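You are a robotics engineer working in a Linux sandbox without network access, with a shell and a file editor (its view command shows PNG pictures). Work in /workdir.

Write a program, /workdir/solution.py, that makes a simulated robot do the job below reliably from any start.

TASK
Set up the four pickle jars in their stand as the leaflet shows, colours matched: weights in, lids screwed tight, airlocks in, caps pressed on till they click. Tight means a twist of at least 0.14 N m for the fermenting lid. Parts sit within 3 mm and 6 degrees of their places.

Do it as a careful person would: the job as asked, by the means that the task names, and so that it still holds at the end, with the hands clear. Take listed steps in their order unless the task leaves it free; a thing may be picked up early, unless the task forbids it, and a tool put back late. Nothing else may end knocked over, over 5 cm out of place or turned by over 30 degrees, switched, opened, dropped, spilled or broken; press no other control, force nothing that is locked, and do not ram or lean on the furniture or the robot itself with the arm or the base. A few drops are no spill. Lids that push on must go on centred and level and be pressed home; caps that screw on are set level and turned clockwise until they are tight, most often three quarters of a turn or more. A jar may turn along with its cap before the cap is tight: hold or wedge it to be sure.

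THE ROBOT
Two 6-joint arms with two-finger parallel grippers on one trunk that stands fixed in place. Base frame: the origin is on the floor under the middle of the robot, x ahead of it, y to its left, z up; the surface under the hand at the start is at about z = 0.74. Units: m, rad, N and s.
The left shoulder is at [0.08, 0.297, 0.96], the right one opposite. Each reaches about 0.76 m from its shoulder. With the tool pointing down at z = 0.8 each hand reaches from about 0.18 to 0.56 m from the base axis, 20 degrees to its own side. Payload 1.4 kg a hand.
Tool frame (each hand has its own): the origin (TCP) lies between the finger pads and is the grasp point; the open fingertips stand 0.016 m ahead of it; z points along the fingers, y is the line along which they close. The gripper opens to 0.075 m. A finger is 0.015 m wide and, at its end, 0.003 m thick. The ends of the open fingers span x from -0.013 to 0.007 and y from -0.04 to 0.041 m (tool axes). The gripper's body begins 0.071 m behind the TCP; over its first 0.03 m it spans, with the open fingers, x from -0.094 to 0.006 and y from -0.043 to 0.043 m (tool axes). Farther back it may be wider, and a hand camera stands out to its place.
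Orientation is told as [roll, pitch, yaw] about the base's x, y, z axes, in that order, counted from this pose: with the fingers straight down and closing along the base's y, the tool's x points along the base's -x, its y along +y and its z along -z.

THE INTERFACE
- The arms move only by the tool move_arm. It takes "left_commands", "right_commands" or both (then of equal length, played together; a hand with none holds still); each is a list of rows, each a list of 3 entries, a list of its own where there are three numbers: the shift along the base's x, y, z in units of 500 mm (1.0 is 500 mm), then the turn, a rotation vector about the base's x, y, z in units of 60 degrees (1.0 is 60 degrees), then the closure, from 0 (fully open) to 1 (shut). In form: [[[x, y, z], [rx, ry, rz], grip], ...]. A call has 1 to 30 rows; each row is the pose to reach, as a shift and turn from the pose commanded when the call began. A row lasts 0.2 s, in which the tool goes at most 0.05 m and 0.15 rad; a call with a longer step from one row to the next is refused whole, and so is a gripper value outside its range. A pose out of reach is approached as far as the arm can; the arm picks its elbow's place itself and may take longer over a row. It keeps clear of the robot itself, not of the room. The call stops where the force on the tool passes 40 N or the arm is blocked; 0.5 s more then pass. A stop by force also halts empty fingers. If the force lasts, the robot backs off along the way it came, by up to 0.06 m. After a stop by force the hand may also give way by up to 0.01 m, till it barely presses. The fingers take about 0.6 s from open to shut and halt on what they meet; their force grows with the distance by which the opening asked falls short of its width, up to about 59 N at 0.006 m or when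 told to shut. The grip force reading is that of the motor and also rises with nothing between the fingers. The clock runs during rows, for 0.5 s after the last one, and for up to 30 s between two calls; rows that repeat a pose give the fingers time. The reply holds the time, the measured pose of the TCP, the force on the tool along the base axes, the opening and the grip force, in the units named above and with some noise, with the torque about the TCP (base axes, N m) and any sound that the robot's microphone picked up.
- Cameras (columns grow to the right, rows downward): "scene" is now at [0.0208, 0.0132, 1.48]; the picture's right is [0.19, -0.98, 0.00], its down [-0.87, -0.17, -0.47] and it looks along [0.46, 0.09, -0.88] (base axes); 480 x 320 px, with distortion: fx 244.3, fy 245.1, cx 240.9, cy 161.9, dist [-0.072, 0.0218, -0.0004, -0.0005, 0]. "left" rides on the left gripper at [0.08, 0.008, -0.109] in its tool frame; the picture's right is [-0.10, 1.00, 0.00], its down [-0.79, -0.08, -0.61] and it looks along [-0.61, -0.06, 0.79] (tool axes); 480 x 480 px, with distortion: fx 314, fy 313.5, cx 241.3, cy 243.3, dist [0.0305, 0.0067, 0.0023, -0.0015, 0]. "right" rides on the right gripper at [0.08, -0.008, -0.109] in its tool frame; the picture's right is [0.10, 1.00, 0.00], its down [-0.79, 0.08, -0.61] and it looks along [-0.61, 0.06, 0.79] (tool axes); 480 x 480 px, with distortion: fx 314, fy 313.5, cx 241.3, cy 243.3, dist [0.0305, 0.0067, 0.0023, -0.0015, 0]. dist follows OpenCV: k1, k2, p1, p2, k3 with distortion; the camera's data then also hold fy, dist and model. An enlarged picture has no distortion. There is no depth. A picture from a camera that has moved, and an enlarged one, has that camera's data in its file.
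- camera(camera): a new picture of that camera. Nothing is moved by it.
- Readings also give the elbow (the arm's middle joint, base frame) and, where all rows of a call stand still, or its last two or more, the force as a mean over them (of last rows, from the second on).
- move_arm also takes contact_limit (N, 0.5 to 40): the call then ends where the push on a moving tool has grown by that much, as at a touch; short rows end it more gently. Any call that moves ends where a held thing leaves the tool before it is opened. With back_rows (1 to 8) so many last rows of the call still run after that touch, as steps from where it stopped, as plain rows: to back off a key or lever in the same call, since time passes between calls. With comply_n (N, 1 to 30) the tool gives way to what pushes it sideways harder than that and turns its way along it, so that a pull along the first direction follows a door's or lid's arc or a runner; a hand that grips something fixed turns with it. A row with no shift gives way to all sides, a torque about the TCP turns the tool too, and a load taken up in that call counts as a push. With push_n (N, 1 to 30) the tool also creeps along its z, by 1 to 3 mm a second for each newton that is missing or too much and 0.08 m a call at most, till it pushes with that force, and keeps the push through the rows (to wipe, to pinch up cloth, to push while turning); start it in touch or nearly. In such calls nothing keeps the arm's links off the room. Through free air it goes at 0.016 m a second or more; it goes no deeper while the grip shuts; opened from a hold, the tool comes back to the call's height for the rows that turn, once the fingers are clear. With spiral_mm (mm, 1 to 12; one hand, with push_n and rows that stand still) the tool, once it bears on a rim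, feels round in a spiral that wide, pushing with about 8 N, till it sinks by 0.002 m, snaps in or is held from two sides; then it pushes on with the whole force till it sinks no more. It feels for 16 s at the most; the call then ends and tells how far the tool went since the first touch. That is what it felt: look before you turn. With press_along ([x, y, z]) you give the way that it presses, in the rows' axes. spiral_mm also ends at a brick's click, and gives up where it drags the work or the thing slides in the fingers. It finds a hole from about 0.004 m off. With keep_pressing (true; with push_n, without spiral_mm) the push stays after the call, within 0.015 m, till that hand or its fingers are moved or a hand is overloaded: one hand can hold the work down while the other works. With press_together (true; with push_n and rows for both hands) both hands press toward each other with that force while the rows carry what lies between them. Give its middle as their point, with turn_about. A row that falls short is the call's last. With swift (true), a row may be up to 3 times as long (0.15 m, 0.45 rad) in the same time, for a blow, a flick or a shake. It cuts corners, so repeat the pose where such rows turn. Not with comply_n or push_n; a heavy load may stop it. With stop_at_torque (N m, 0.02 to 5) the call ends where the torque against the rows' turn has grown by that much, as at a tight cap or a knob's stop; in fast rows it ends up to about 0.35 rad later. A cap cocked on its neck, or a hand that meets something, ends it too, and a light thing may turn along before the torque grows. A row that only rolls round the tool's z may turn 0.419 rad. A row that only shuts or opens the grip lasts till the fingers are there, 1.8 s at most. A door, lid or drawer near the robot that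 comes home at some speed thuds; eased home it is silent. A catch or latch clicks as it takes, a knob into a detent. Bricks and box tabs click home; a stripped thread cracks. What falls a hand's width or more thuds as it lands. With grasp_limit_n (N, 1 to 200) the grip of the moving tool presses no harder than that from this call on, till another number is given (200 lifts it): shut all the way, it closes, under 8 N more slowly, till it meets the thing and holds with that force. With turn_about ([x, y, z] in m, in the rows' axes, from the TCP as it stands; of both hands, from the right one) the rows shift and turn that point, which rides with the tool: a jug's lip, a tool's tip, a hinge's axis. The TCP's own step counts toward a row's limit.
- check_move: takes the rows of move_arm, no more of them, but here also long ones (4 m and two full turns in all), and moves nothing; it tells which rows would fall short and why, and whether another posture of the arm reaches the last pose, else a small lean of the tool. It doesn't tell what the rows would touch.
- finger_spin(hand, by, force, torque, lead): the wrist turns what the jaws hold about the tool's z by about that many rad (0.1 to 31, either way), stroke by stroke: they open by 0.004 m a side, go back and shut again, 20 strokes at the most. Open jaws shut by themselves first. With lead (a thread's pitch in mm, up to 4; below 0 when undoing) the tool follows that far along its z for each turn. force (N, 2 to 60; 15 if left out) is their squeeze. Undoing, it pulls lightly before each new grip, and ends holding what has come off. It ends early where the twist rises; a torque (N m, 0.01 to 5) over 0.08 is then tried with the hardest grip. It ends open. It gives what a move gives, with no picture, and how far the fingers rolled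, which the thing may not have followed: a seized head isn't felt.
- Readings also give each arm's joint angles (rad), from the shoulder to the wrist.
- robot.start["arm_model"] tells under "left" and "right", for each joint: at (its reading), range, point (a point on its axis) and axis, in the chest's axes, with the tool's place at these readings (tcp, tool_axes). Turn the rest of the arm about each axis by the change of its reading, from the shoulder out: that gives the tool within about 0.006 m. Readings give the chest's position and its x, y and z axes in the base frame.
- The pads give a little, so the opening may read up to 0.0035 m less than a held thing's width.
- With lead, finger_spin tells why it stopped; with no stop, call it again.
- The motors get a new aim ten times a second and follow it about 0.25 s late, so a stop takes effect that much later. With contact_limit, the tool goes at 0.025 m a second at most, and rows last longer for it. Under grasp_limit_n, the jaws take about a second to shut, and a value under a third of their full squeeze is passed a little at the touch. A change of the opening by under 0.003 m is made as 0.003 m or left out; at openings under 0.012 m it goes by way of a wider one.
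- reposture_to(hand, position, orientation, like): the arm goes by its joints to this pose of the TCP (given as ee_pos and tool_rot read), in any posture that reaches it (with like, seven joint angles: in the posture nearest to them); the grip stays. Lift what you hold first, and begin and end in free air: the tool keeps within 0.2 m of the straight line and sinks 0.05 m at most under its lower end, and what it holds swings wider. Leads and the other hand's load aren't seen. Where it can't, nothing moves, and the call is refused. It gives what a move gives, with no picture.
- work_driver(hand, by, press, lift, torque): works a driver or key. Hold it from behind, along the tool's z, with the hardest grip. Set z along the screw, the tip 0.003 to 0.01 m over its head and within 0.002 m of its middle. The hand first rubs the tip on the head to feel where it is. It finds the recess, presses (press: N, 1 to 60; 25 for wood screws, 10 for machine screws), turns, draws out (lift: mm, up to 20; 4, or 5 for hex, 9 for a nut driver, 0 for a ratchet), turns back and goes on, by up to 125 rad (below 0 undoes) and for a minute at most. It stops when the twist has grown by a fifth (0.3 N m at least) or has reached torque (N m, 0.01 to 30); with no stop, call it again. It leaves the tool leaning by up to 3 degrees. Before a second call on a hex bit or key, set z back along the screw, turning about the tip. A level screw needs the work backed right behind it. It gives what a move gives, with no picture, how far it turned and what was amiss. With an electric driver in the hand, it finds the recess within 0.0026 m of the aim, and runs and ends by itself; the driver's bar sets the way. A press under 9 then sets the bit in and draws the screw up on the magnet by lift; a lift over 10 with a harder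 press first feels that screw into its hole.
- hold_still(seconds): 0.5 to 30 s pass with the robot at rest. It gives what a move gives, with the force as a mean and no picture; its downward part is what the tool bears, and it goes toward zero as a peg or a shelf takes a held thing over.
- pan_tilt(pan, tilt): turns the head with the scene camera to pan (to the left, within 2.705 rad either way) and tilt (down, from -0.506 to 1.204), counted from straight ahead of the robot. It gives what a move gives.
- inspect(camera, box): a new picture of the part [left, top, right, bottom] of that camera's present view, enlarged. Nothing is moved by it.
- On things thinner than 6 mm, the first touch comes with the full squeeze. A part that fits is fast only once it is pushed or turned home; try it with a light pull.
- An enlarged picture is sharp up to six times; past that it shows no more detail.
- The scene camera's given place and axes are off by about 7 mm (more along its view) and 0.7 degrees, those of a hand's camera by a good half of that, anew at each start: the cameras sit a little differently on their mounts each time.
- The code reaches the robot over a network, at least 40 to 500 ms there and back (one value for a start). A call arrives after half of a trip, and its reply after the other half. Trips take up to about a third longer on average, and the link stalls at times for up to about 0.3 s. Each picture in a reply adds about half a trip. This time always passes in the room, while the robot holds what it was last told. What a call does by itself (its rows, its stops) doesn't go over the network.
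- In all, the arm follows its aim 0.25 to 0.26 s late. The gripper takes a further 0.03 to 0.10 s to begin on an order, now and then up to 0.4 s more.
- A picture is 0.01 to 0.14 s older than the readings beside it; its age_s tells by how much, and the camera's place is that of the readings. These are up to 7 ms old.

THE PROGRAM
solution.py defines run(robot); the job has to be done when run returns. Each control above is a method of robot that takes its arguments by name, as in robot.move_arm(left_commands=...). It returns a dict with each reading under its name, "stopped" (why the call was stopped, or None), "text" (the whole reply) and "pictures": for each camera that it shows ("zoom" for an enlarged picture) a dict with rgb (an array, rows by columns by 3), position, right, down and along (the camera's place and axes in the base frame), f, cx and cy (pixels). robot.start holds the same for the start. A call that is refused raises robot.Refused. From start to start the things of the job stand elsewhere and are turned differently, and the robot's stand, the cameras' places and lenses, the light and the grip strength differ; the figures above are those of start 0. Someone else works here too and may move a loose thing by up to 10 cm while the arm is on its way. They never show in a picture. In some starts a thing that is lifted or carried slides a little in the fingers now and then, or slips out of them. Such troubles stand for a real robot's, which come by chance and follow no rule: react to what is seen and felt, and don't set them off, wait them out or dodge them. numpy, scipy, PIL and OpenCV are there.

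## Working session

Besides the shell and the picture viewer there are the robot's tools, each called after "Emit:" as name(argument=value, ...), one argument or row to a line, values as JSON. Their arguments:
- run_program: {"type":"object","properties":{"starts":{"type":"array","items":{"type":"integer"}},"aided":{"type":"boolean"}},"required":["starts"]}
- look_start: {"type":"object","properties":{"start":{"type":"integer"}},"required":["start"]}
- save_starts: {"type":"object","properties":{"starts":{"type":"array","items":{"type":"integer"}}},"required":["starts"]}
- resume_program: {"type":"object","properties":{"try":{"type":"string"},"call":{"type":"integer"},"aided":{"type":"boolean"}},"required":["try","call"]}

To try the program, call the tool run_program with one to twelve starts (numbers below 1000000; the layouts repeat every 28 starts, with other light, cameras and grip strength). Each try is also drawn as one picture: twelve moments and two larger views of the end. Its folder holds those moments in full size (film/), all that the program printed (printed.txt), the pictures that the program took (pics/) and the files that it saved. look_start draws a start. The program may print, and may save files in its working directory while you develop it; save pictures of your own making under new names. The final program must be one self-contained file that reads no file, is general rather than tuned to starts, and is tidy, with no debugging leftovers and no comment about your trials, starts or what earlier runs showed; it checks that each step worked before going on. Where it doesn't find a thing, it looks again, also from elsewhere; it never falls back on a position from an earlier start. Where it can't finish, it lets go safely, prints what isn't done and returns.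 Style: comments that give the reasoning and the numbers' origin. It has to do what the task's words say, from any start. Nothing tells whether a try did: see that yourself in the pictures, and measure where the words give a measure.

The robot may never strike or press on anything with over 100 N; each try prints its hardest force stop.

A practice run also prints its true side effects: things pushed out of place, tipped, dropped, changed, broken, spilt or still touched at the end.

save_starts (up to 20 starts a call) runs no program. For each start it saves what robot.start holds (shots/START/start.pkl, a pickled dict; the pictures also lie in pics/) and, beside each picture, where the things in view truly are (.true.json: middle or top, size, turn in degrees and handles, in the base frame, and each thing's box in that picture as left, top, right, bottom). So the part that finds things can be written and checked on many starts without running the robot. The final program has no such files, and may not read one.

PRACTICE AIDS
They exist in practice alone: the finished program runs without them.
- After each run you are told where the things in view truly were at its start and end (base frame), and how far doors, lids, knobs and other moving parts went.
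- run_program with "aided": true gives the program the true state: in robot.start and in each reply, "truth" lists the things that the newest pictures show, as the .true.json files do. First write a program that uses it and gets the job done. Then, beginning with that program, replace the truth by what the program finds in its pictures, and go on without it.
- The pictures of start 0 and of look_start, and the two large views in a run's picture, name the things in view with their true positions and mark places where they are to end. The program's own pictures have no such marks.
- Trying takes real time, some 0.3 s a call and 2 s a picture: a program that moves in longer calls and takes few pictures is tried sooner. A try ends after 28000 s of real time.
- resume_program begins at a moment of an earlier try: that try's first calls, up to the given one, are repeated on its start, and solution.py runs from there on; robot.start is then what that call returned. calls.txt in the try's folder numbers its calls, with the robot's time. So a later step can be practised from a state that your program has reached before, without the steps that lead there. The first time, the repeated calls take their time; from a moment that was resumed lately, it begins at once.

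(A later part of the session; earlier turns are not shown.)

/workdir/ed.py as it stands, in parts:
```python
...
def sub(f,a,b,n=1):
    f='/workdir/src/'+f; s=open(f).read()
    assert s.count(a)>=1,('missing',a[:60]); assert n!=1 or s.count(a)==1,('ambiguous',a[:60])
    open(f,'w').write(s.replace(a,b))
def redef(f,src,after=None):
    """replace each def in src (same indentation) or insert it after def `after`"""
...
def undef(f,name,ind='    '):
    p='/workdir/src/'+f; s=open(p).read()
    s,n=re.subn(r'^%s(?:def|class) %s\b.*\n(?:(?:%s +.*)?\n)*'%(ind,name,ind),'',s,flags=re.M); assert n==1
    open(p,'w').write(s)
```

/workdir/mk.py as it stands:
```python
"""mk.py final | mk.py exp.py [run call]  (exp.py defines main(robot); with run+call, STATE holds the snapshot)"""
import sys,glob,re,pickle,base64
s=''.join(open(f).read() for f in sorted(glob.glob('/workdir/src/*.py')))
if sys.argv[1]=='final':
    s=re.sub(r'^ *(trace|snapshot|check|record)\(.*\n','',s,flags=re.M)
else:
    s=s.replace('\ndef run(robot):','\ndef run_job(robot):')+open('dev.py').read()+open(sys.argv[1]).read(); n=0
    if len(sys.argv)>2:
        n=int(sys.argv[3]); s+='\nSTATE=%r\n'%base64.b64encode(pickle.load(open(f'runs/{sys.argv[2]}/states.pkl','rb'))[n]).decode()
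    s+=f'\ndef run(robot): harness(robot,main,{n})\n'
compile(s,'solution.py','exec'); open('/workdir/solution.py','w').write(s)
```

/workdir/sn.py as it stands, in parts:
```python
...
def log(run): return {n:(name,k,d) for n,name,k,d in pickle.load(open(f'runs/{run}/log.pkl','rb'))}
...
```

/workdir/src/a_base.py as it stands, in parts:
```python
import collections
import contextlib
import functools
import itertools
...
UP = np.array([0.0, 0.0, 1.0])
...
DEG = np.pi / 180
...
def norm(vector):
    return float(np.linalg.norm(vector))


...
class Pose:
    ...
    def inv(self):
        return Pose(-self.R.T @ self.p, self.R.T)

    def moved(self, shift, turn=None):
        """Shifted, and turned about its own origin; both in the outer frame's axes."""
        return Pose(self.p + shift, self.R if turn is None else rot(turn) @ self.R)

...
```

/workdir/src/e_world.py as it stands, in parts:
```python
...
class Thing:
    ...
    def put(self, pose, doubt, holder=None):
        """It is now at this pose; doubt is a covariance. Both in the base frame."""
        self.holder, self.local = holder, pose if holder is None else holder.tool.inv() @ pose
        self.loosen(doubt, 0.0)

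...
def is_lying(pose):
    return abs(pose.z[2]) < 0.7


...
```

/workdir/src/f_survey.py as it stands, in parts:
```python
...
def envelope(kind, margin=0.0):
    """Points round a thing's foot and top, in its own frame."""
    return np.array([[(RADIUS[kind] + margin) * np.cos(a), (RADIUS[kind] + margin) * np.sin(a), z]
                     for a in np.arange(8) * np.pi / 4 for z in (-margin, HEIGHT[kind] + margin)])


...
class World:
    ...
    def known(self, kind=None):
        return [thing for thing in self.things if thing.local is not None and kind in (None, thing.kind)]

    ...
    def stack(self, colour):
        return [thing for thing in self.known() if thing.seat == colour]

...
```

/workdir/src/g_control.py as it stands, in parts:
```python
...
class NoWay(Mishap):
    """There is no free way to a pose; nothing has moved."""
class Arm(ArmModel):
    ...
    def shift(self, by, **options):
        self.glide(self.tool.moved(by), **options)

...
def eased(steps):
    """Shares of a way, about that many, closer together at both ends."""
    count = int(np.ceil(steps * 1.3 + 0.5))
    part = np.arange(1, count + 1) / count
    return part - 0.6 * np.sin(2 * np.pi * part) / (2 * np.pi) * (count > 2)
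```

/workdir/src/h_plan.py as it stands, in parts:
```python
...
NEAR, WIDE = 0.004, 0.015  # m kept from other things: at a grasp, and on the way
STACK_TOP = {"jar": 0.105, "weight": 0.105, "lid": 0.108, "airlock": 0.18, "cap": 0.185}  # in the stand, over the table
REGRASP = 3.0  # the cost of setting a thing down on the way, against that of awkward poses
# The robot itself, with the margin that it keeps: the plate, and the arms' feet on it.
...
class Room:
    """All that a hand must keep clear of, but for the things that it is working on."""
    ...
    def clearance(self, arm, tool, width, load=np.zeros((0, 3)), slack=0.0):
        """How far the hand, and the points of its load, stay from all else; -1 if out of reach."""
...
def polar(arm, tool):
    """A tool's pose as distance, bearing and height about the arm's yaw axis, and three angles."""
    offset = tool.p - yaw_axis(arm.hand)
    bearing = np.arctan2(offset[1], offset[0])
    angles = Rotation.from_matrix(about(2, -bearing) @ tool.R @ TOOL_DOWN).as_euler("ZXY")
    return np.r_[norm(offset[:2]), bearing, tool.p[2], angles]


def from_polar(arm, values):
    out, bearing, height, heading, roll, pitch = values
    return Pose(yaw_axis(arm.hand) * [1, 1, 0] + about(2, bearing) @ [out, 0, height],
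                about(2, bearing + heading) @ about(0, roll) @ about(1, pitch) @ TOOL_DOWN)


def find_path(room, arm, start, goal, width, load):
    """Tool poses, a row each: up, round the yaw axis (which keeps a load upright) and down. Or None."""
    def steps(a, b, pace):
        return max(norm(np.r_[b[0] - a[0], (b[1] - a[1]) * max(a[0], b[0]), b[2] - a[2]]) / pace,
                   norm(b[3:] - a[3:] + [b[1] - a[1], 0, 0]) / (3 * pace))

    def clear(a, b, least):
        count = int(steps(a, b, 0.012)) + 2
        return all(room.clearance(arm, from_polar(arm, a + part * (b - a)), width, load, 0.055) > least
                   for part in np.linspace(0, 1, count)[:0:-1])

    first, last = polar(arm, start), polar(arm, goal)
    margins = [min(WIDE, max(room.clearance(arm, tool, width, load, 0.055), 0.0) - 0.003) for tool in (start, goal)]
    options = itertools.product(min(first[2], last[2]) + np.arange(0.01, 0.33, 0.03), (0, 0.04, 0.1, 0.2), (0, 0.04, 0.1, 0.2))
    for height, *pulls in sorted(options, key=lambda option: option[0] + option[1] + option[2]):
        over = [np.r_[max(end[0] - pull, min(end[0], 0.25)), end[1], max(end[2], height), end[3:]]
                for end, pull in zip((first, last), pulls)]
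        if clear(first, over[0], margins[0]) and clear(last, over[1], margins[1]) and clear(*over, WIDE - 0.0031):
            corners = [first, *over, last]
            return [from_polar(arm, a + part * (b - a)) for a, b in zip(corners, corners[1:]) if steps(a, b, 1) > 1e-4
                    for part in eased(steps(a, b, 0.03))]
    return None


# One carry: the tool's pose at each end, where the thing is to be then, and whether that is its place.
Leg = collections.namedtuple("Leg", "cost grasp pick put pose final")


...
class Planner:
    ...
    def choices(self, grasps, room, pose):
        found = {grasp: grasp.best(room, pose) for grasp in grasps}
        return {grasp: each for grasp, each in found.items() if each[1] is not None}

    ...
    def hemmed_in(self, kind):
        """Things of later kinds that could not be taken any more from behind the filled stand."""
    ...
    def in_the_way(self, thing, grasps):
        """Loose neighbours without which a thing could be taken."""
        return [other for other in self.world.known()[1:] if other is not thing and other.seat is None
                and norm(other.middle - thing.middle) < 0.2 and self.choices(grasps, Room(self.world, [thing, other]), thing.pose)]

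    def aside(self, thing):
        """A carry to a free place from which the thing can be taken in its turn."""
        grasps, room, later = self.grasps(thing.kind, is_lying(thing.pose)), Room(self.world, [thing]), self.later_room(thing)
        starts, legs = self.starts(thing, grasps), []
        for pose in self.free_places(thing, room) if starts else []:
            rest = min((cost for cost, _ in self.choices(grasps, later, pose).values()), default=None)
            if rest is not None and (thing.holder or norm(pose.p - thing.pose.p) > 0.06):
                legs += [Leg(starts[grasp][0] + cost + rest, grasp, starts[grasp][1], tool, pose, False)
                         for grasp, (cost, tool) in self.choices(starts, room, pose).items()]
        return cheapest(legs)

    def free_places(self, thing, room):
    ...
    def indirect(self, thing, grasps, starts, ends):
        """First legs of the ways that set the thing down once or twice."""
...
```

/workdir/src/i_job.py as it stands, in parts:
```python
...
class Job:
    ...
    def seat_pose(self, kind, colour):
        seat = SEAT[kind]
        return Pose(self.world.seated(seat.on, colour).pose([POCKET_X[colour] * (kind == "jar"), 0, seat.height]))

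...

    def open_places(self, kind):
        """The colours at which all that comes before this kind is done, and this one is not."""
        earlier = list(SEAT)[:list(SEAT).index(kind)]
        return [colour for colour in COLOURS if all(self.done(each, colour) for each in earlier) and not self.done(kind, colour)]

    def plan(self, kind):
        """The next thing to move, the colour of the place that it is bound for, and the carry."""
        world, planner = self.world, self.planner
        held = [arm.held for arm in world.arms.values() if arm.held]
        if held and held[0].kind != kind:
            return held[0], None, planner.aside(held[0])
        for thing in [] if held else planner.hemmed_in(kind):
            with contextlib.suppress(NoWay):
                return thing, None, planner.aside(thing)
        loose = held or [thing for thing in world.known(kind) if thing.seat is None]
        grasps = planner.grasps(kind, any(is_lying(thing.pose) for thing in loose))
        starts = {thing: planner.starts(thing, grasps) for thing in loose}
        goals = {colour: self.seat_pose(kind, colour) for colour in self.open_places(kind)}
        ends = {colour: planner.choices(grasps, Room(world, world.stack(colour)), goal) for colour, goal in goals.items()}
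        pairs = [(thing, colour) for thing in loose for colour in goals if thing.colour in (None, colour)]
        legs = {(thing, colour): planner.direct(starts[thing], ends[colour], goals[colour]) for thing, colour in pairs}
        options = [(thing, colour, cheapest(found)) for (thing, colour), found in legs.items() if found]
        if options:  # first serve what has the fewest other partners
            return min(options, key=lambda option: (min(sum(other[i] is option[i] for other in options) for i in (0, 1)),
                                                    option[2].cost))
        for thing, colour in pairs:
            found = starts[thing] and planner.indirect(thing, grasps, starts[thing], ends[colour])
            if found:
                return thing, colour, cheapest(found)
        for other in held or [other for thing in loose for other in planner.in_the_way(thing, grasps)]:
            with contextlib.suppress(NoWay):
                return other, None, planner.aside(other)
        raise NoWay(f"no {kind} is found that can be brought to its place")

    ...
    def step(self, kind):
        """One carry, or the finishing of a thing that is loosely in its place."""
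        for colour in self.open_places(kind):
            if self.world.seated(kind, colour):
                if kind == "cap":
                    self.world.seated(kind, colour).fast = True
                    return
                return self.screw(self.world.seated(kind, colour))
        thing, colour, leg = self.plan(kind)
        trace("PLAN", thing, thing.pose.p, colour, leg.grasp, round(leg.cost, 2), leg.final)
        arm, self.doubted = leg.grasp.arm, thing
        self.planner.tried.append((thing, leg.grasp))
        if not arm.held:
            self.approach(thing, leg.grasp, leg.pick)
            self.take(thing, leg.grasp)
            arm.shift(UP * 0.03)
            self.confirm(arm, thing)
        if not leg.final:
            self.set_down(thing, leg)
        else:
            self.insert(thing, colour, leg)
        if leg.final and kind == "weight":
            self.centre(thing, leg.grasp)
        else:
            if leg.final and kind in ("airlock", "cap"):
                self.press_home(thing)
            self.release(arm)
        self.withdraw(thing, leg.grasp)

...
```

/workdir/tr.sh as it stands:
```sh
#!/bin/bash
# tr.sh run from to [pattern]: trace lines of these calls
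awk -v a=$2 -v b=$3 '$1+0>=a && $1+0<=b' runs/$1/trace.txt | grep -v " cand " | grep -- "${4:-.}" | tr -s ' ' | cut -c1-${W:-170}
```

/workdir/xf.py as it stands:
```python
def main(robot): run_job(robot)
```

```bash
cd /workdir && python3 - <<'E'
from ed import *
redef('h_plan.py','''
def find_path(room, arm, start, goal, width, load):
    """Tool poses, a row each: up, round the yaw axis (which keeps a load upright) and down. Or None."""
    def steps(a, b, pace):
        return max(norm(np.r_[b[0] - a[0], (b[1] - a[1]) * max(a[0], b[0]), b[2] - a[2]]) / pace,
                   norm(b[3:] - a[3:] + [b[1] - a[1], 0, 0]) / (3 * pace))

    def clear(a, b, least):
        count = int(steps(a, b, 0.012)) + 2
        return all(room.clearance(arm, from_polar(arm, a + part * (b - a)), width, load, 0.055) > least
                   for part in np.linspace(0, 1, count)[:0:-1])

    def exits(tool, height):
        """Where the tool can rise to. Far out it has to draw in, or to lean more, to get higher."""
        end, least = polar(arm, tool), min(WIDE, max(room.clearance(arm, tool, width, load, 0.055), 0.0) - 0.003)
        overs = (np.r_[max(end[0] - pull, min(end[0], 0.25)), end[1], max(end[2], height), end[3:5], end[5] - lean * DEG]
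                 for lean in (0, 10, 20) for pull in (0, 0.015, 0.04, 0.1, 0.2))
        return list(itertools.islice((over for over in overs if clear(end, over, least)), 3))

    for height in min(start.p[2], goal.p[2]) + np.arange(0.01, 0.33, 0.03):
        for over in itertools.product(exits(start, height), exits(goal, height)):
            if clear(*over, WIDE - 0.0031):
                corners = [polar(arm, start), *over, polar(arm, goal)]
                return [from_polar(arm, a + part * (b - a)) for a, b in zip(corners, corners[1:]) if steps(a, b, 1) > 1e-4
                        for part in eased(steps(a, b, 0.03))]
    return None
''')
undef('h_plan.py','cheapest','')
redef('h_plan.py','''
    def cheapest(self, thing, legs):
        """The cheapest of these legs for which there is a way, or None."""
        room = Room(self.world, [thing])
        for leg in sorted(legs, key=lambda leg: leg.cost)[:8]:
            load = (leg.pick.inv() @ thing.pose)(envelope(thing.kind))
            start = leg.pick if thing.holder else leg.pick.moved(UP * LIFT)
            if find_path(room, leg.grasp.arm, start, leg.put.moved(UP * 0.045), leg.grasp.hold.width, load) is not None:
                return leg
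        return None
''',after='starts')
sub('h_plan.py','        return cheapest(legs)\n','        return self.cheapest(thing, legs)\n')
sub('h_plan.py','REGRASP = 3.0','LIFT = 0.03  # a thing is first lifted this far, and looked at\nREGRASP = 3.0')
sub('i_job.py','arm.shift(UP * 0.03)','arm.shift(UP * LIFT)')
redef('i_job.py','''
    def moves(self, kind):
        """What could be moved next, the best first: the thing, the colour of its place, and the leg or None."""
        world, planner = self.world, self.planner
        held = [arm.held for arm in world.arms.values() if arm.held]
        for thing in [] if held else planner.hemmed_in(kind):
            yield thing, None, planner.aside(thing)
        loose = [thing for thing in held or world.known() if thing.kind == kind and thing.seat is None]
        grasps = planner.grasps(kind, any(is_lying(thing.pose) for thing in loose))
        starts = {thing: planner.starts(thing, grasps) for thing in loose}
        goals = {colour: self.seat_pose(kind, colour) for colour in self.open_places(kind)}
        ends = {colour: planner.choices(grasps, Room(world, world.stack(colour)), goal) for colour, goal in goals.items()}
        pairs = [(thing, colour) for thing in loose for colour in goals if thing.colour in (None, colour)]
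        legs = {(thing, colour): planner.direct(starts[thing], ends[colour], goals[colour]) for thing, colour in pairs}
        direct = [pair for pair in pairs if legs[pair]]

        def urgency(pair):  # first serve what has the fewest other partners
            return min(sum(other[i] is pair[i] for other in direct) for i in (0, 1)), min(leg.cost for leg in legs[pair])

        for thing, colour in sorted(direct, key=urgency):
            yield thing, colour, planner.cheapest(thing, legs[thing, colour])
        for thing, colour in pairs:
            if starts[thing]:
                yield thing, colour, planner.cheapest(thing, planner.indirect(thing, grasps, starts[thing], ends[colour]))
        for other in held or [other for thing in loose for other in planner.in_the_way(thing, grasps)]:
            yield other, None, planner.aside(other)
''',after='open_places')
undef('i_job.py','plan')
sub('i_job.py','''        thing, colour, leg = self.plan(kind)
''','''        thing, colour, leg = next((move for move in self.moves(kind) if move[2]), (None,) * 3)
        if leg is None:
            raise NoWay(f"no {kind} is found that can be brought to its place")
''')
sub('a_base.py','import contextlib\n','')
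E
python3 fk.py 1 4 11 21 23 22
```

```text
1 jR20 jL30 jR40 jL50 wR15 wL20 wL25 wR35 lR25 sR20 lR30 sL30 lR45 sL15 aL20 aL45 cL25 cR35 | 256 2113 19s
4 jL20 jR20 jR50 jL50 wL15 wL15 wL20 wL30 lL20 sL10 lR50 sL10 aL15 aL20 cR35 | 209 1709 20s
11 jR20 jL30 jR40 jL50 wL15 wR20 wL25 wL55 lL20 sL10 lR25 sL30 aL20 aL25 cR30 | 213 1756 19s
21 jR20 jL30 jL40 jL40 wL15 wL15 wR15 wL25 lL20 sL10 lR35 sL10 aL15 aL20 cR30 cR40 | 226 1796 19s
23 jL20 jL50 jL50 wR15 wL20 wL25 lL20 sL10 lR30 sL25 aL20 aL25 cR35 cR45 | 194 1472 16s
22 jL10 jR10 jR20 jR40 wL10 wL15 wR20 wL55 lR25 sL10 lL25 sL10 aL15 aL20 cL25 cR30 | 228 1795 19s
```

```bash
cd /workdir && python3 mk.py xf.py
```

```text
(no output)
```

Emit:
run_program(
  starts=[0,1,4],
  aided=true,
)

```text
start 0: the program ran to its end; ended at 1577 s after 1255 calls; force stops 0; side effects: none; picture: runs/019_start0/film.png
truly, at the start (base frame, m): pickle stand middle [0.457, 0.097, 0.753], turned -93.0 degrees; fermenting cabbage jar middle [0.578, 0.101, 0.787], turned 97.0 degrees; pickling weight middle [0.427, 0.581, 0.751], turned -12.0 degrees; airlock middle [0.634, 0.442, 0.777], turned -34.0 degrees; fermenting radish jar middle [0.466, 0.429, 0.787], turned 147.0 degrees; pickling weight middle [0.3, 0.497, 0.751], turned -15.0 degrees; airlock middle [0.293, 0.286, 0.777], turned 55.0 degrees; fermenting carrot jar middle [0.37, -0.168, 0.787], turned -26.0 degrees; pickling weight middle [0.471, 0.353, 0.751], turned 93.0 degrees; airlock middle [0.608, 0.209, 0.777], turned -47.0 degrees; fermenting beetroot jar middle [0.622, 0.617, 0.787], turned 7.0 degrees; pickling weight middle [0.304, 0.39, 0.751], turned 87.0 degrees; airlock middle [0.484, 0.505, 0.777], turned 123.0 degrees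; fermenting lid middle [0.324, 0.081, 0.753], turned -102.0 degrees; airlock cap middle [0.254, -0.192, 0.746], turned -57.0 degrees; fermenting lid middle [0.589, -0.058, 0.753], turned 152.0 degrees
truly, at the end (base frame, m): pickle stand middle [0.458, 0.097, 0.753], turned -94.0 degrees; fermenting cabbage jar middle [0.472, 0.231, 0.798], turned 106.0 degrees; pickling weight middle [0.453, -0.037, 0.832], turned -121.0 degrees; airlock middle [0.634, 0.442, 0.777], turned -34.0 degrees; fermenting radish jar middle [0.467, 0.141, 0.798], turned 97.0 degrees; pickling weight middle [0.466, 0.141, 0.832], turned -73.0 degrees; airlock middle [0.293, 0.286, 0.777], turned 55.0 degrees; fermenting carrot jar middle [0.46, 0.051, 0.798], turned 6.0 degrees; pickling weight middle [0.46, 0.051, 0.832], turned 57.0 degrees; airlock middle [0.608, 0.209, 0.777], turned -47.0 degrees; fermenting beetroot jar middle [0.455, -0.037, 0.798], turned -122.0 degrees; pickling weight middle [0.47, 0.232, 0.832], turned 52.0 degrees; airlock middle [0.455, -0.038, 0.884], turned 63.0 degrees; fermenting lid middle [0.36, 0.372, 0.753], turned -48.0 degrees; airlock cap middle [0.254, -0.192, 0.746], turned -57.0 degrees; fermenting lid middle [0.589, -0.058, 0.753], turned 152.0 degrees
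the green lid does not go in; looking again
the green lid does not go in; looking again
the green lid does not go in; looking again
the green lid does not go in; looking again
the green lid does not go in; looking again
the green lid does not go in; looking again
the green lid does not go in; looking again
the green lid does not go in; looking again
the green lid does not go in; looking again
the cap is not where it should be; looking again
the right arm was stopped: stopped in row 2 (right hand): the held thing left the tool; the commanded pose is now the measured one; looking again
not done: ['green lid', 'red lid', 'yellow lid', 'green airlock', 'red airlock', 'yellow airlock', 'green cap', 'red cap', 'yellow cap']

start 1: the program ran to its end; ended at 1546 s after 953 calls; force stops 0; side effects: none; picture: runs/019_start1/film.png
truly, at the start (base frame, m): pickle stand middle [0.527, -0.023, 0.753], turned -90.0 degrees; fermenting cabbage jar middle [0.39, -0.499, 0.787], turned 27.0 degrees; pickling weight middle [0.331, 0.046, 0.751], turned -9.0 degrees; fermenting radish jar middle [0.431, 0.289, 0.787], turned -85.0 degrees; pickling weight middle [0.511, 0.494, 0.751], turned 21.0 degrees; airlock middle [0.653, 0.055, 0.777], turned 59.0 degrees; fermenting carrot jar middle [0.489, -0.298, 0.787], turned -74.0 degrees; pickling weight middle [0.494, 0.412, 0.751], turned 170.0 degrees; fermenting beetroot jar middle [0.677, 0.137, 0.787], turned 79.0 degrees; pickling weight middle [0.322, 0.264, 0.751], turned -93.0 degrees; airlock middle [0.56, 0.236, 0.777], turned -117.0 degrees; fermenting lid middle [0.674, -0.078, 0.753], turned 22.0 degrees; airlock cap middle [0.4, 0.014, 0.746], turned -39.0 degrees; fermenting lid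 middle [0.372, -0.244, 0.753], turned -87.0 degrees; airlock cap middle [0.359, -0.346, 0.746], turned -107.0 degrees; fermenting lid middle [0.326, 0.148, 0.753], turned 143.0 degrees
truly, at the end (base frame, m): pickle stand middle [0.527, -0.023, 0.753], turned -90.0 degrees; fermenting cabbage jar middle [0.532, 0.113, 0.798], turned 112.0 degrees; pickling weight middle [0.53, -0.158, 0.832], turned -126.0 degrees; airlock middle [0.532, -0.159, 0.884], turned 32.0 degrees; fermenting radish jar middle [0.531, 0.022, 0.798], turned 155.0 degrees; pickling weight middle [0.531, -0.066, 0.832], turned -116.0 degrees; airlock middle [0.653, 0.055, 0.777], turned 59.0 degrees; fermenting carrot jar middle [0.532, -0.068, 0.798], turned -136.0 degrees; pickling weight middle [0.532, 0.022, 0.832], turned 46.0 degrees; airlock middle [0.531, 0.022, 0.884], turned 9.0 degrees; fermenting beetroot jar middle [0.532, -0.159, 0.798], turned 4.0 degrees; pickling weight middle [0.531, 0.112, 0.832], turned -104.0 degrees; airlock middle [0.532, -0.068, 0.884], turned -149.0 degrees; fermenting lid middle [0.331, -0.124, 0.753], turned 35.0 degrees; airlock cap middle [0.531, 0.022, 0.919], turned -44.0 degrees; fermenting lid middle [0.531, 0.022, 0.846], turned 159.0 degrees
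the weight does not sit in its place; looking again
the weight is not where it should be; looking again
the left arm was stopped: stopped in row 2 (left hand): the held thing left the tool; the commanded pose is now the measured one; looking again
no weight is found that can be brought to its place; looking again
no weight is found that can be brought to its place; looking again
no weight is found that can be brought to its place; looking again
no weight is found that can be brought to its place; looking again
no weight is found that can be brought to its place; looking again
no weight is found that can be brought to its place; looking again
the right arm was stopped: stopped in row 2 (right hand): the held thing left the tool; the commanded pose is now the measured one; looking again
the right arm was stopped: stopped in row 2 (right hand): the held thing left the tool; the commanded pose is now the measured one; looking again
not done: ['green weight', 'green lid', 'green airlock', 'green cap']

start 4: the program ran to its end; ended at 1396 s after 910 calls; force stops 0; side effects: none; picture: runs/019_start4/film.png
truly, at the start (base frame, m): pickle stand middle [0.488, 0.044, 0.753], turned -100.0 degrees; fermenting cabbage jar middle [0.55, -0.207, 0.787], turned 72.0 degrees; pickling weight middle [0.339, 0.252, 0.751], turned 116.0 degrees; airlock middle [0.535, 0.298, 0.777], turned 137.0 degrees; fermenting radish jar middle [0.536, 0.391, 0.787], turned 32.0 degrees; pickling weight middle [0.401, 0.467, 0.751], turned -176.0 degrees; airlock middle [0.799, 0.426, 0.777], turned -117.0 degrees; fermenting carrot jar middle [0.568, -0.36, 0.787], turned 18.0 degrees; pickling weight middle [0.526, 0.585, 0.751], turned 122.0 degrees;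 airlock middle [0.631, 0.216, 0.777], turned 120.0 degrees; fermenting beetroot jar middle [0.721, 0.29, 0.787], turned 44.0 degrees; pickling weight middle [0.41, 0.362, 0.751], turned -51.0 degrees; airlock middle [0.364, 0.544, 0.777], turned 149.0 degrees; fermenting lid middle [0.642, -0.046, 0.753], turned 158.0 degrees; airlock cap middle [0.646, -0.237, 0.746], turned 28.0 degrees; fermenting lid middle [0.343, -0.149, 0.753], turned 161.0 degrees
truly, at the end (base frame, m): pickle stand middle [0.487, 0.044, 0.753], turned -100.0 degrees; fermenting cabbage jar middle [0.618, -0.031, 0.768], turned 101.0 degrees; pickling weight middle [0.675, -0.123, 0.752], turned -69.0 degrees; airlock middle [0.501, 0.087, 0.884], turned 112.0 degrees; fermenting radish jar middle [0.501, 0.087, 0.798], turned -54.0 degrees; pickling weight middle [0.485, -0.002, 0.832], turned 30.0 degrees; airlock middle [0.799, 0.426, 0.777], turned -117.0 degrees; fermenting carrot jar middle [0.484, -0.001, 0.798], turned -17.0 degrees; airlock middle [0.483, -0.001, 0.884], turned 93.0 degrees; fermenting beetroot jar middle [0.468, -0.09, 0.798], turned -18.0 degrees; pickling weight middle [0.5, 0.086, 0.832], turned -138.0 degrees; airlock middle [0.364, 0.544, 0.777], turned 149.0 degrees; fermenting lid middle [0.369, -0.347, 0.753], turned 94.0 degrees; airlock cap middle [0.646, -0.237, 0.746], turned 28.0 degrees; fermenting lid middle [0.501, 0.087, 0.846], turned 34.0 degrees; airlock cap middle [0.483, -0.001, 0.919], turned -17.0 degrees
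the purple lid is not where it should be; looking again
the left arm was stopped: out of reach; looking again
the green lid is not seen in the hand; looking again
no airlock is found that can be brought to its place; looking again
no airlock is found that can be brought to its place; looking again
no airlock is found that can be brought to its place; looking again
no airlock is found that can be brought to its place; looking again
no airlock is found that can be brought to its place; looking again
no airlock is found that can be brought to its place; looking again
no airlock is found that can be brought to its place; looking again
no airlock is found that can be brought to its place; looking again
no airlock is found that can be brought to its place; looking again
not done: ['green weight', 'green lid', 'green airlock', 'purple airlock', 'green cap', 'purple cap']
```

```bash
cd /workdir; W=130 ./tr.sh 019_start1 0 9999 "REP seated\|REP centred\|REP press\|TAIL\|STOP\|PLAN\|MISHAP\|LOST" | grep -v "stops so far" | awk '{printf "%s | ", $0} NR%2==0{print ""}' | cut -c1-230 | head -90
```

```text
36 PLAN green lid [ 0.6887 -0.0725 0.74 ] None right 45 3.47 False | 59 PLAN yellow jar [ 0.5059 -0.2942 0.7401] yellow right 20 0.38 True | 
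87 REP seated yellow jar [-1.1 -0.6 2. ] 0.6 | 87 PLAN red jar [0.4429 0.2929 0.74 ] red left 30 0.69 True | 
116 REP seated red jar [-0.8 -0.2 1.6] 0.3 | 116 PLAN green jar [ 0.4079 -0.4952 0.74 ] green right 40 1.44 True | 
142 REP seated green jar [0.1 0.3 1.4] 0.4 | 142 PLAN purple jar [0.6903 0.1423 0.74 ] purple left 60 3.62 True | 
176 REP seated purple jar [-1.3 0.5 1.3] 0.1 | 176 PLAN weight [0.3344 0.2671 0.74 ] green left 15 0.3 True | 
205 REP centred [ 2.3 -0.1 -0.5] | 219 REP centred [ 2.8 0. -0.5] | 
233 REP centred [ 0.4 -0.8 -0.5] | 236 REP seated weight [8.7 1.5 3.5] 0.9 | 
236 MISHAP the weight does not sit in its place | 244 LOST [] | 
244 PLAN weight [0.3452 0.0482 0.7401] purple right 15 0.31 True | 252 MISHAP the weight is not where it should be | 
261 LOST [('weight', array([0.3452, 0.0481, 0.7401]), False)] | 261 PLAN weight [ 0.342 -0.036 0.74 ] purple right 25 0.39 True | 
291 REP centred [-1.1 -0.4 0.8] | 294 REP seated weight [-0.8 -0.4 0.4] 0.3 | 
294 PLAN weight [0.5055 0.4167 0.74 ] red left 25 0.5 True | 327 REP centred [-1.3 -0.4 -1.2] | 
330 REP seated weight [ 1.9 -0.5 -0.7] 0.9 | 330 PLAN weight [0.5225 0.4989 0.7399] yellow left 35 0.8 True | 
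363 REP centred [1.9 0. 0.1] | 377 REP centred [ 1.1 1.5 -0.1] | 
383 TAIL stopped in row 2 (left hand): the held thing left the tool; the commanded pose is now the measured one | 383 STOP stopped in row 2 (left hand): the held thing left the tool; the commanded pose is now the measured one 0.0 
383 MISHAP the left arm was stopped: stopped in row 2 (left hand): the held thing left the tool; the commanded pose is now the mea | 395 LOST [] | 
395 MISHAP no weight is found that can be brought to its place | 401 LOST [] | 
401 MISHAP no weight is found that can be brought to its place | 407 LOST [] | 
407 MISHAP no weight is found that can be brought to its place | 413 LOST [] | 
413 MISHAP no weight is found that can be brought to its place | 419 LOST [] | 
419 MISHAP no weight is found that can be brought to its place | 425 LOST [] | 
425 MISHAP no weight is found that can be brought to its place | 425 PLAN yellow lid [0.3383 0.1503 0.7401] yellow right 25 0.55 True | 
456 REP seated yellow lid [ 0.2 -0.2 5.4] 0.6 | 456 PLAN screw right 25 27 | 
522 REP seated yellow lid [0.4 1.1 0.2] 0.7 | 522 PLAN red lid [ 0.388 -0.2408 0.7399] red right 30 0.98 True | 
550 REP seated red lid [0.5 0.2 5.1] 1.7 | 550 PLAN screw left 25 15 | 
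639 REP seated red lid [ 0.2 -0.7 0.5] 0.6 | 639 PLAN purple lid [0.4382 0.1728 0.74 ] purple left 45 1.64 True | 
670 REP seated purple lid [ 1.1 -1. 5.1] 0.5 | 670 PLAN screw right 10 35 | 
737 REP seated purple lid [ 0.3 -0.6 0.1] 1.0 | 737 PLAN airlock [0.5247 0.3058 0.7399] red left 30 0.59 True | 
760 REP press airlock 6.0 [-1.3 2.5 -1.8] [-3.6 2.5 4.4]  | 761 REP press airlock 8.0 [-1.7 1.9 -2.1] [ 1.9 -0.8 8.6]  | 
762 REP press airlock 10.0 [-2.1 2. -2.5] [ 2. -0.5 11.7]  | 763 REP press airlock 12.0 [-3.1 1.6 -3.2] [ 1.3 -0.5 11.8]  | 
768 REP seated airlock [-1.2 0.4 0.8] 0.1 | 768 PLAN airlock [0.5721 0.2404 0.74 ] yellow left 40 1.03 True | 
792 REP press airlock 6.0 [-1.5 1.5 -2. ] [ 0.9 -0.5 5.4]  | 793 REP press airlock 8.0 [-2.2 1.4 -2.9] [-3.8 2.8 5.6]  | 
794 REP press airlock 10.0 [-3.3 1. -3.4] [-1.2 0.8 8. ]  | 795 REP press airlock 12.0 [-4. 2.1 -4.7] [ 0.6 0.7 10. ]  | 
800 REP seated airlock [-0.1 -0.1 0.3] 0.2 | 800 PLAN airlock [0.7146 0.4405 0.74 ] purple left 50 1.87 True | 
826 REP press airlock 6.0 [-0.8 2.8 -1.5] [ 1.3 -1.2 5.3]  | 827 REP press airlock 8.0 [-1.8 3. -2.9] [-3.2 2.4 7.1]  | 
832 REP seated airlock [-1.4 1.1 1.6] 0.3 | 832 PLAN cap [ 0.3759 -0.3429 0.7399] purple right 20 0.38 True | 
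856 REP press cap 6.0 [ 2.8 -1.5 -0.9] [1.8 1.2 8.1]  | 857 REP press cap 8.0 [ 2.7 -1.4 -1.3] [ 2. -0.1 10.7]  | 
858 REP press cap 10.0 [ 2.2 -0.9 -1.5] [-1.4 -0.4 10.5]  | 859 REP press cap 12.0 [ 2.1 -0.9 -1.9] [ 1.7 -0.1 12.1]  | 
860 TAIL heard: snap | 860 REP press cap 14.0 [ -0.9 -2.3 -17.1] [0.9 1. 8. ] snap | 
861 TAIL stopped in row 2 (right hand): the held thing left the tool; the commanded pose is now the measured one | 861 STOP stopped in row 2 (right hand): the held thing left the tool; the commanded pose is now the measured one 0.
861 MISHAP the right arm was stopped: stopped in row 2 (right hand): the held thing left the tool; the commanded pose is now the m | 872 LOST [] | 
872 PLAN cap [ 0.5722 -0.4093 0.7399] yellow right 25 0.57 True | 897 REP press cap 6.0 [-3.1 -1.9 -0.2] [0.8 1.5 5.8]  | 
898 REP press cap 8.0 [-2.3 -1.5 -1. ] [-3.8 -1.2 5.9]  | 899 REP press cap 10.0 [-0.8 -1.2 -1.8] [-1.6 -0.3 8.5]  | 
900 REP press cap 12.0 [-0.4 -1.8 -2.2] [ 1.2 -0.4 12.7]  | 901 REP press cap 14.0 [-0.3 -1.8 -3.3] [-2.4 -0.2 12.6]  | 
902 TAIL heard: snap | 902 REP press cap 16.0 [-1. -2.4 -9.1] [ 0.3 0. 13.3] snap | 
903 TAIL stopped in row 2 (right hand): the held thing left the tool; the commanded pose is now the measured one | 903 STOP stopped in row 2 (right hand): the held thing left the tool; the commanded pose is now the measured one 0.
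903 MISHAP the right arm was stopped: stopped in row 2 (right hand): the held thing left the tool; the commanded pose is now the m | 914 LOST [] | 
914 PLAN cap [0.414 0.0165 0.74 ] red left 30 0.68 True | 936 REP press cap 6.0 [ 0.8 -0.6 -1.5] [ 2.2 -0.6 7.2]  | 
937 REP press cap 8.0 [ 0.9 -0.5 -2.4] [ 1.3 -1.6 9.5]  | 938 REP press cap 10.0 [-0.1 -1.9 -2.8] [ 2.6 -2.2 11.9]  | 
939 REP press cap 12.0 [-0.9 -1.7 -4.1] [-1.1 0.7 11.6]  | 940 TAIL heard: snap | 
940 REP press cap 14.0 [-2. -1.4 -6.4] [-1.2 1.4 12.2] snap | 945 REP seated cap [ 1.1 -0.7 -0.4] 0.6 | 
953 LOST [] | 
```

```bash
cd /workdir && n=$(grep -m1 "PLAN green lid" runs/019_start0/trace.txt | cut -d' ' -f1); W=150 ./tr.sh 019_start0 0 9999 "PLAN.*lid\|MISHAP" | head -8; n=$(grep -m1 "REP down green lid" runs/019_start0/trace.txt | cut -d' ' -f1);  W=170 ./tr.sh 019_start0 $((n-6)) $((n+22)) "REP\|TRUTH\|green"; echo;  W=150 ./tr.sh 019_start4 0 9999 "PLAN.*lid\|MISHAP\|STOP\|LOST\|screw" | head -24
```

```text
347 PLAN purple lid [ 0.2955 -0.0554 0.74 ] purple right 15 0.36 True
418 PLAN green lid [0.3399 0.1009 0.74 ] green left 15 0.41 True
493 MISHAP the green lid does not go in
501 PLAN green lid [0.2693 0.4719 1.1431] green left 15 0.31 True
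564 MISHAP the green lid does not go in
572 PLAN green lid [0.2682 0.4704 1.1435] green left 15 0.33 True
635 MISHAP the green lid does not go in
643 PLAN green lid [0.2675 0.4706 1.144 ] green left 15 0.34 True
442 TRUTH green lid [18. 16.8 -0.8] z 0.851 tilt 0/0.5
443 REP down green lid [ 0.2 0. 20.7]
444 REP sunk green lid [-0.6 -0.8 21.5]
447 left green lid 155 0.71 0.9 [-0. -0. 0.1 -0.1 -0.1 0. ]
447 left green jar 105 1.0 0.42 [ 0.9 0.1 -2.4 0. -0.1 0. ]
448 scene green lid 130 0.56 0.82 [ 0.9 0.7 -1.5 0.3 -0.1 0. ]
448 scene green jar 109 1.0 0.41 [-0.5 -0.4 -0.7 -0.5 0.3 0. ]
448 TRUTH green lid [17.9 18.2 -0.6] z 0.851 tilt 0/0.1; stand [14.5 18.5 0.8] z 0.753 tilt 0/0.1
454 TRUTH green lid [17.3 16.5 -0.6] z 0.851 tilt 1/0.6
455 REP down green lid [ 0.2 0. 21.1]
456 REP sunk green lid [-0.5 -0.7 22.1]
459 left green lid 155 0.71 0.9 [-0.2 -0. 0.2 -0.1 0.1 0. ]
459 left green jar 105 1.0 0.43 [ 0.4 0.7 -1.7 0.3 0.5 0. ]
460 scene green lid 132 0.56 0.84 [ 1. 0.3 -1.4 0.1 0.1 0. ]
460 scene green jar 108 0.99 0.42 [-0.6 -0.3 -0.6 -0.4 0.8 0. ]
460 TRUTH green lid [17.3 18.3 -0.4] z 0.851 tilt 0/0.2; stand [14.5 18.5 0.8] z 0.753 tilt 0/0.1

335 PLAN purple lid [0.3617 0.0024 0.74 ] purple right 15 0.38 True
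344 MISHAP the purple lid is not where it should be
352 LOST [('red jar', array([0.5093, 0.0926, 0.7527]), False), ('purple lid', array([0.3617, 0.0023, 0.7399]), False)]
378 PLAN yellow lid [0.339 0.116 0.74 ] yellow left 25 0.53 True
409 PLAN screw right 20 30
473 PLAN red lid [ 0.3545 -0.1446 0.74 ] red right 30 0.71 True
504 PLAN screw left 10 33
508 STOP None 0.0747 [-2.6 1.7 -1.4]
508 MISHAP the left arm was stopped: out of reach
518 LOST []
518 PLAN screw left 20 35
564 PLAN purple lid [0.4035 0.0899 0.74 ] purple left 30 0.92 True
593 PLAN screw right 10 37
636 PLAN green lid [ 0.6528 -0.0398 0.7397] green right 50 2.95 True
691 MISHAP the green lid is not seen in the hand
700 LOST [('weight', array([0.5218, 0.1838, 0.8251]), False)]
700 PLAN green lid [ 0.2977 -0.4105 1.1414] None right 50 0.9 False
779 MISHAP no airlock is found that can be brought to its place
787 LOST []
787 MISHAP no airlock is found that can be brought to its place
793 LOST []
793 MISHAP no airlock is found that can be brought to its place
799 LOST []
799 MISHAP no airlock is found that can be brought to its place
```

```bash
cd /workdir && W=170 ./tr.sh 019_start4 648 700 "REP\|TRUTH\|green\|settled" | grep -v "^69[2-9]" | head -50; python3 - <<'E'
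from sn import *
L=log('019_start4'); print(L[508][2]['text'].split('\n')[-3:], L[508][2]['left_joint angles'])
E
```

```text
648 right green lid 105 0.65 0.89 [-1.2 -2.1 0.5 -1.9 1. 0. ]
648 TRUTH green lid [10.5 3.5 0.1] z 0.778 tilt 1/2.4
650 right green lid 104 0.65 0.85 [-0.2 -0.6 -0. -0.6 0.1 0. ]
650 right green jar 56 1.0 0.31 [-0.5 0.3 1.3 1.6 -1.3 0. ]
651 scene green lid 0 0.0 0.0 [0. 0. 0. 0. 0. 0.]
651 scene green jar 151 0.98 0.52 [-0.6 0.6 0.2 0.3 0.7 0. ]
651 TRUTH green lid [ 9. 3.9 -0.9] z 0.872 tilt 2/0.4; green jar [ 7.7 5.9 -13.7] z 0.798 tilt 0/0.7; stand [9.4 5.7 1.4] z 0.753 tilt 0/0.2
653 right green lid 85 0.62 0.84 [ 0.5 0.7 0.1 -1. 0.1 0. ]
653 right green jar 52 1.0 0.31 [ 0.4 -0.5 -0. 0.9 -0.7 -0. ]
654 scene green lid 0 0.0 0.0 [0. 0. 0. 0. 0. 0.]
654 scene green jar 105 0.84 0.44 [ 1.1 1.4 -0.7 1. -0.5 0. ]
654 TRUTH green lid [ 9.2 2.6 -0.9] z 0.851 tilt 0/0.9; green jar [ 7.7 4.9 -14.7] z 0.799 tilt 0/0.7; stand [9.3 5.7 1.3] z 0.753 tilt 0/0.2
660 settled [-0.8 1.8 -2.4 0.6 -0.4 -0.6]
660 TRUTH green lid [ 8.9 2.9 -0.9] z 0.851 tilt 0/0.7
661 REP down green lid [ 3.4 2. 19.6]
662 REP sunk green lid [ 3.2 0.7 18.9]
665 right green lid 76 0.57 0.86 [-0.9 -1.6 0.1 -4.4 2.2 0. ]
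665 right green jar 62 1.0 0.37 [-1.2 -1.9 1.6 0.7 1.2 -0. ]
666 scene green lid 0 0.0 0.0 [0. 0. 0. 0. 0. 0.]
666 scene green jar 124 0.85 0.48 [-0.9 -0.5 -1.3 -1.8 2.7 0. ]
666 TRUTH green lid [ 8.4 2. -1.2] z 0.852 tilt 2/4.1; green jar [ 6.8 4. -14.8] z 0.799 tilt 2/0.8; stand [9.2 5.7 1.3] z 0.753 tilt 0/0.2
672 settled [-1.8 1. -2.9 3.7 -1.8 -1.2]
672 TRUTH green lid [ 9.4 1.5 -1.5] z 0.852 tilt 2/4.1
673 REP down green lid [ 1.7 -0.1 20. ]
675 REP sunk green lid [ 0.6 -0.5 18.2]
678 right green lid 45 0.54 0.55 [-2.2 -0.5 0.8 -2.8 -1.4 -0. ]
678 right green jar 75 1.0 0.33 [-0.8 -3.5 3.5 0.2 -1. -0. ]
679 scene green lid 0 0.0 0.0 [0. 0. 0. 0. 0. 0.]
679 scene green jar 82 0.65 0.47 [-1.5 1.1 -0.3 -0.2 2. 0. ]
679 TRUTH green lid [ 6. 3.2 -1.2] z 0.852 tilt 1/3.1; green jar [ 6.8 4.1 -14.9] z 0.799 tilt 1/0.8; stand [9.1 5.6 1.3] z 0.753 tilt 0/0.2
685 settled [-0.4 2.4 -1.9 1.9 -0.2 2.9]
685 TRUTH green lid [ 5.7 2.9 -2.5] z 0.852 tilt 2/1.9
686 REP down green lid [ 3.5 1.2 19.3]
687 REP sunk green lid [ 3. 0.4 19.3]
690 right green lid 0 0.02 0.0 [0. 0. 0. 0. 0. 0.]
690 right green jar 74 1.0 0.21 [ 0. 2.9 1.6 -0.4 0.2 0. ]
691 scene green lid 0 0.0 0.0 [0. 0. 0. 0. 0. 0.]
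691 scene green jar 109 0.77 0.51 [-2.6 -0.1 -0.3 -1. 5.1 0. ]
691 TRUTH green lid [ 6.7 2.5 -1.1] z 0.853 tilt 4/0.7; green jar [ 7.2 5.8 -16.3] z 0.8 tilt 4/5.5; stand [9.1 5.6 1.3] z 0.753 tilt 0/0.2
691 MISHAP the green lid is not seen in the hand
700 scene green lid 78 0.38 0.66 [ 1.8 -0.4 -1.7 1.3 -8. -0.4]
700 scene green jar 99 1.0 0.14 [-0.4 -1.2 -1.4 1.1 -0.3 -0. ]
700 scene green lid 82 0.39 0.64 [ 2.2 -3.4 -1.7 -1.8 -2.8 0. ]
700 scene green jar 116 1.0 0.17 [-4.2 -2.1 -4.9 1.4 -2.2 -0. ]
700 PLAN green lid [ 0.2977 -0.4105 1.1414] None right 50 0.9 False
['chest position: [0.0001, -0.0, 0.96]', 'chest axes: [[1.0, 0.0, 0.0], [0.0, 1.0, 0.0], [0.0, 0.0, 1.0]]', 'head pan, tilt: [-0.002, 0.949]'] [0.414, 1.058, 0.0, 0.569, 1.548, 1.747, 1.377]
```

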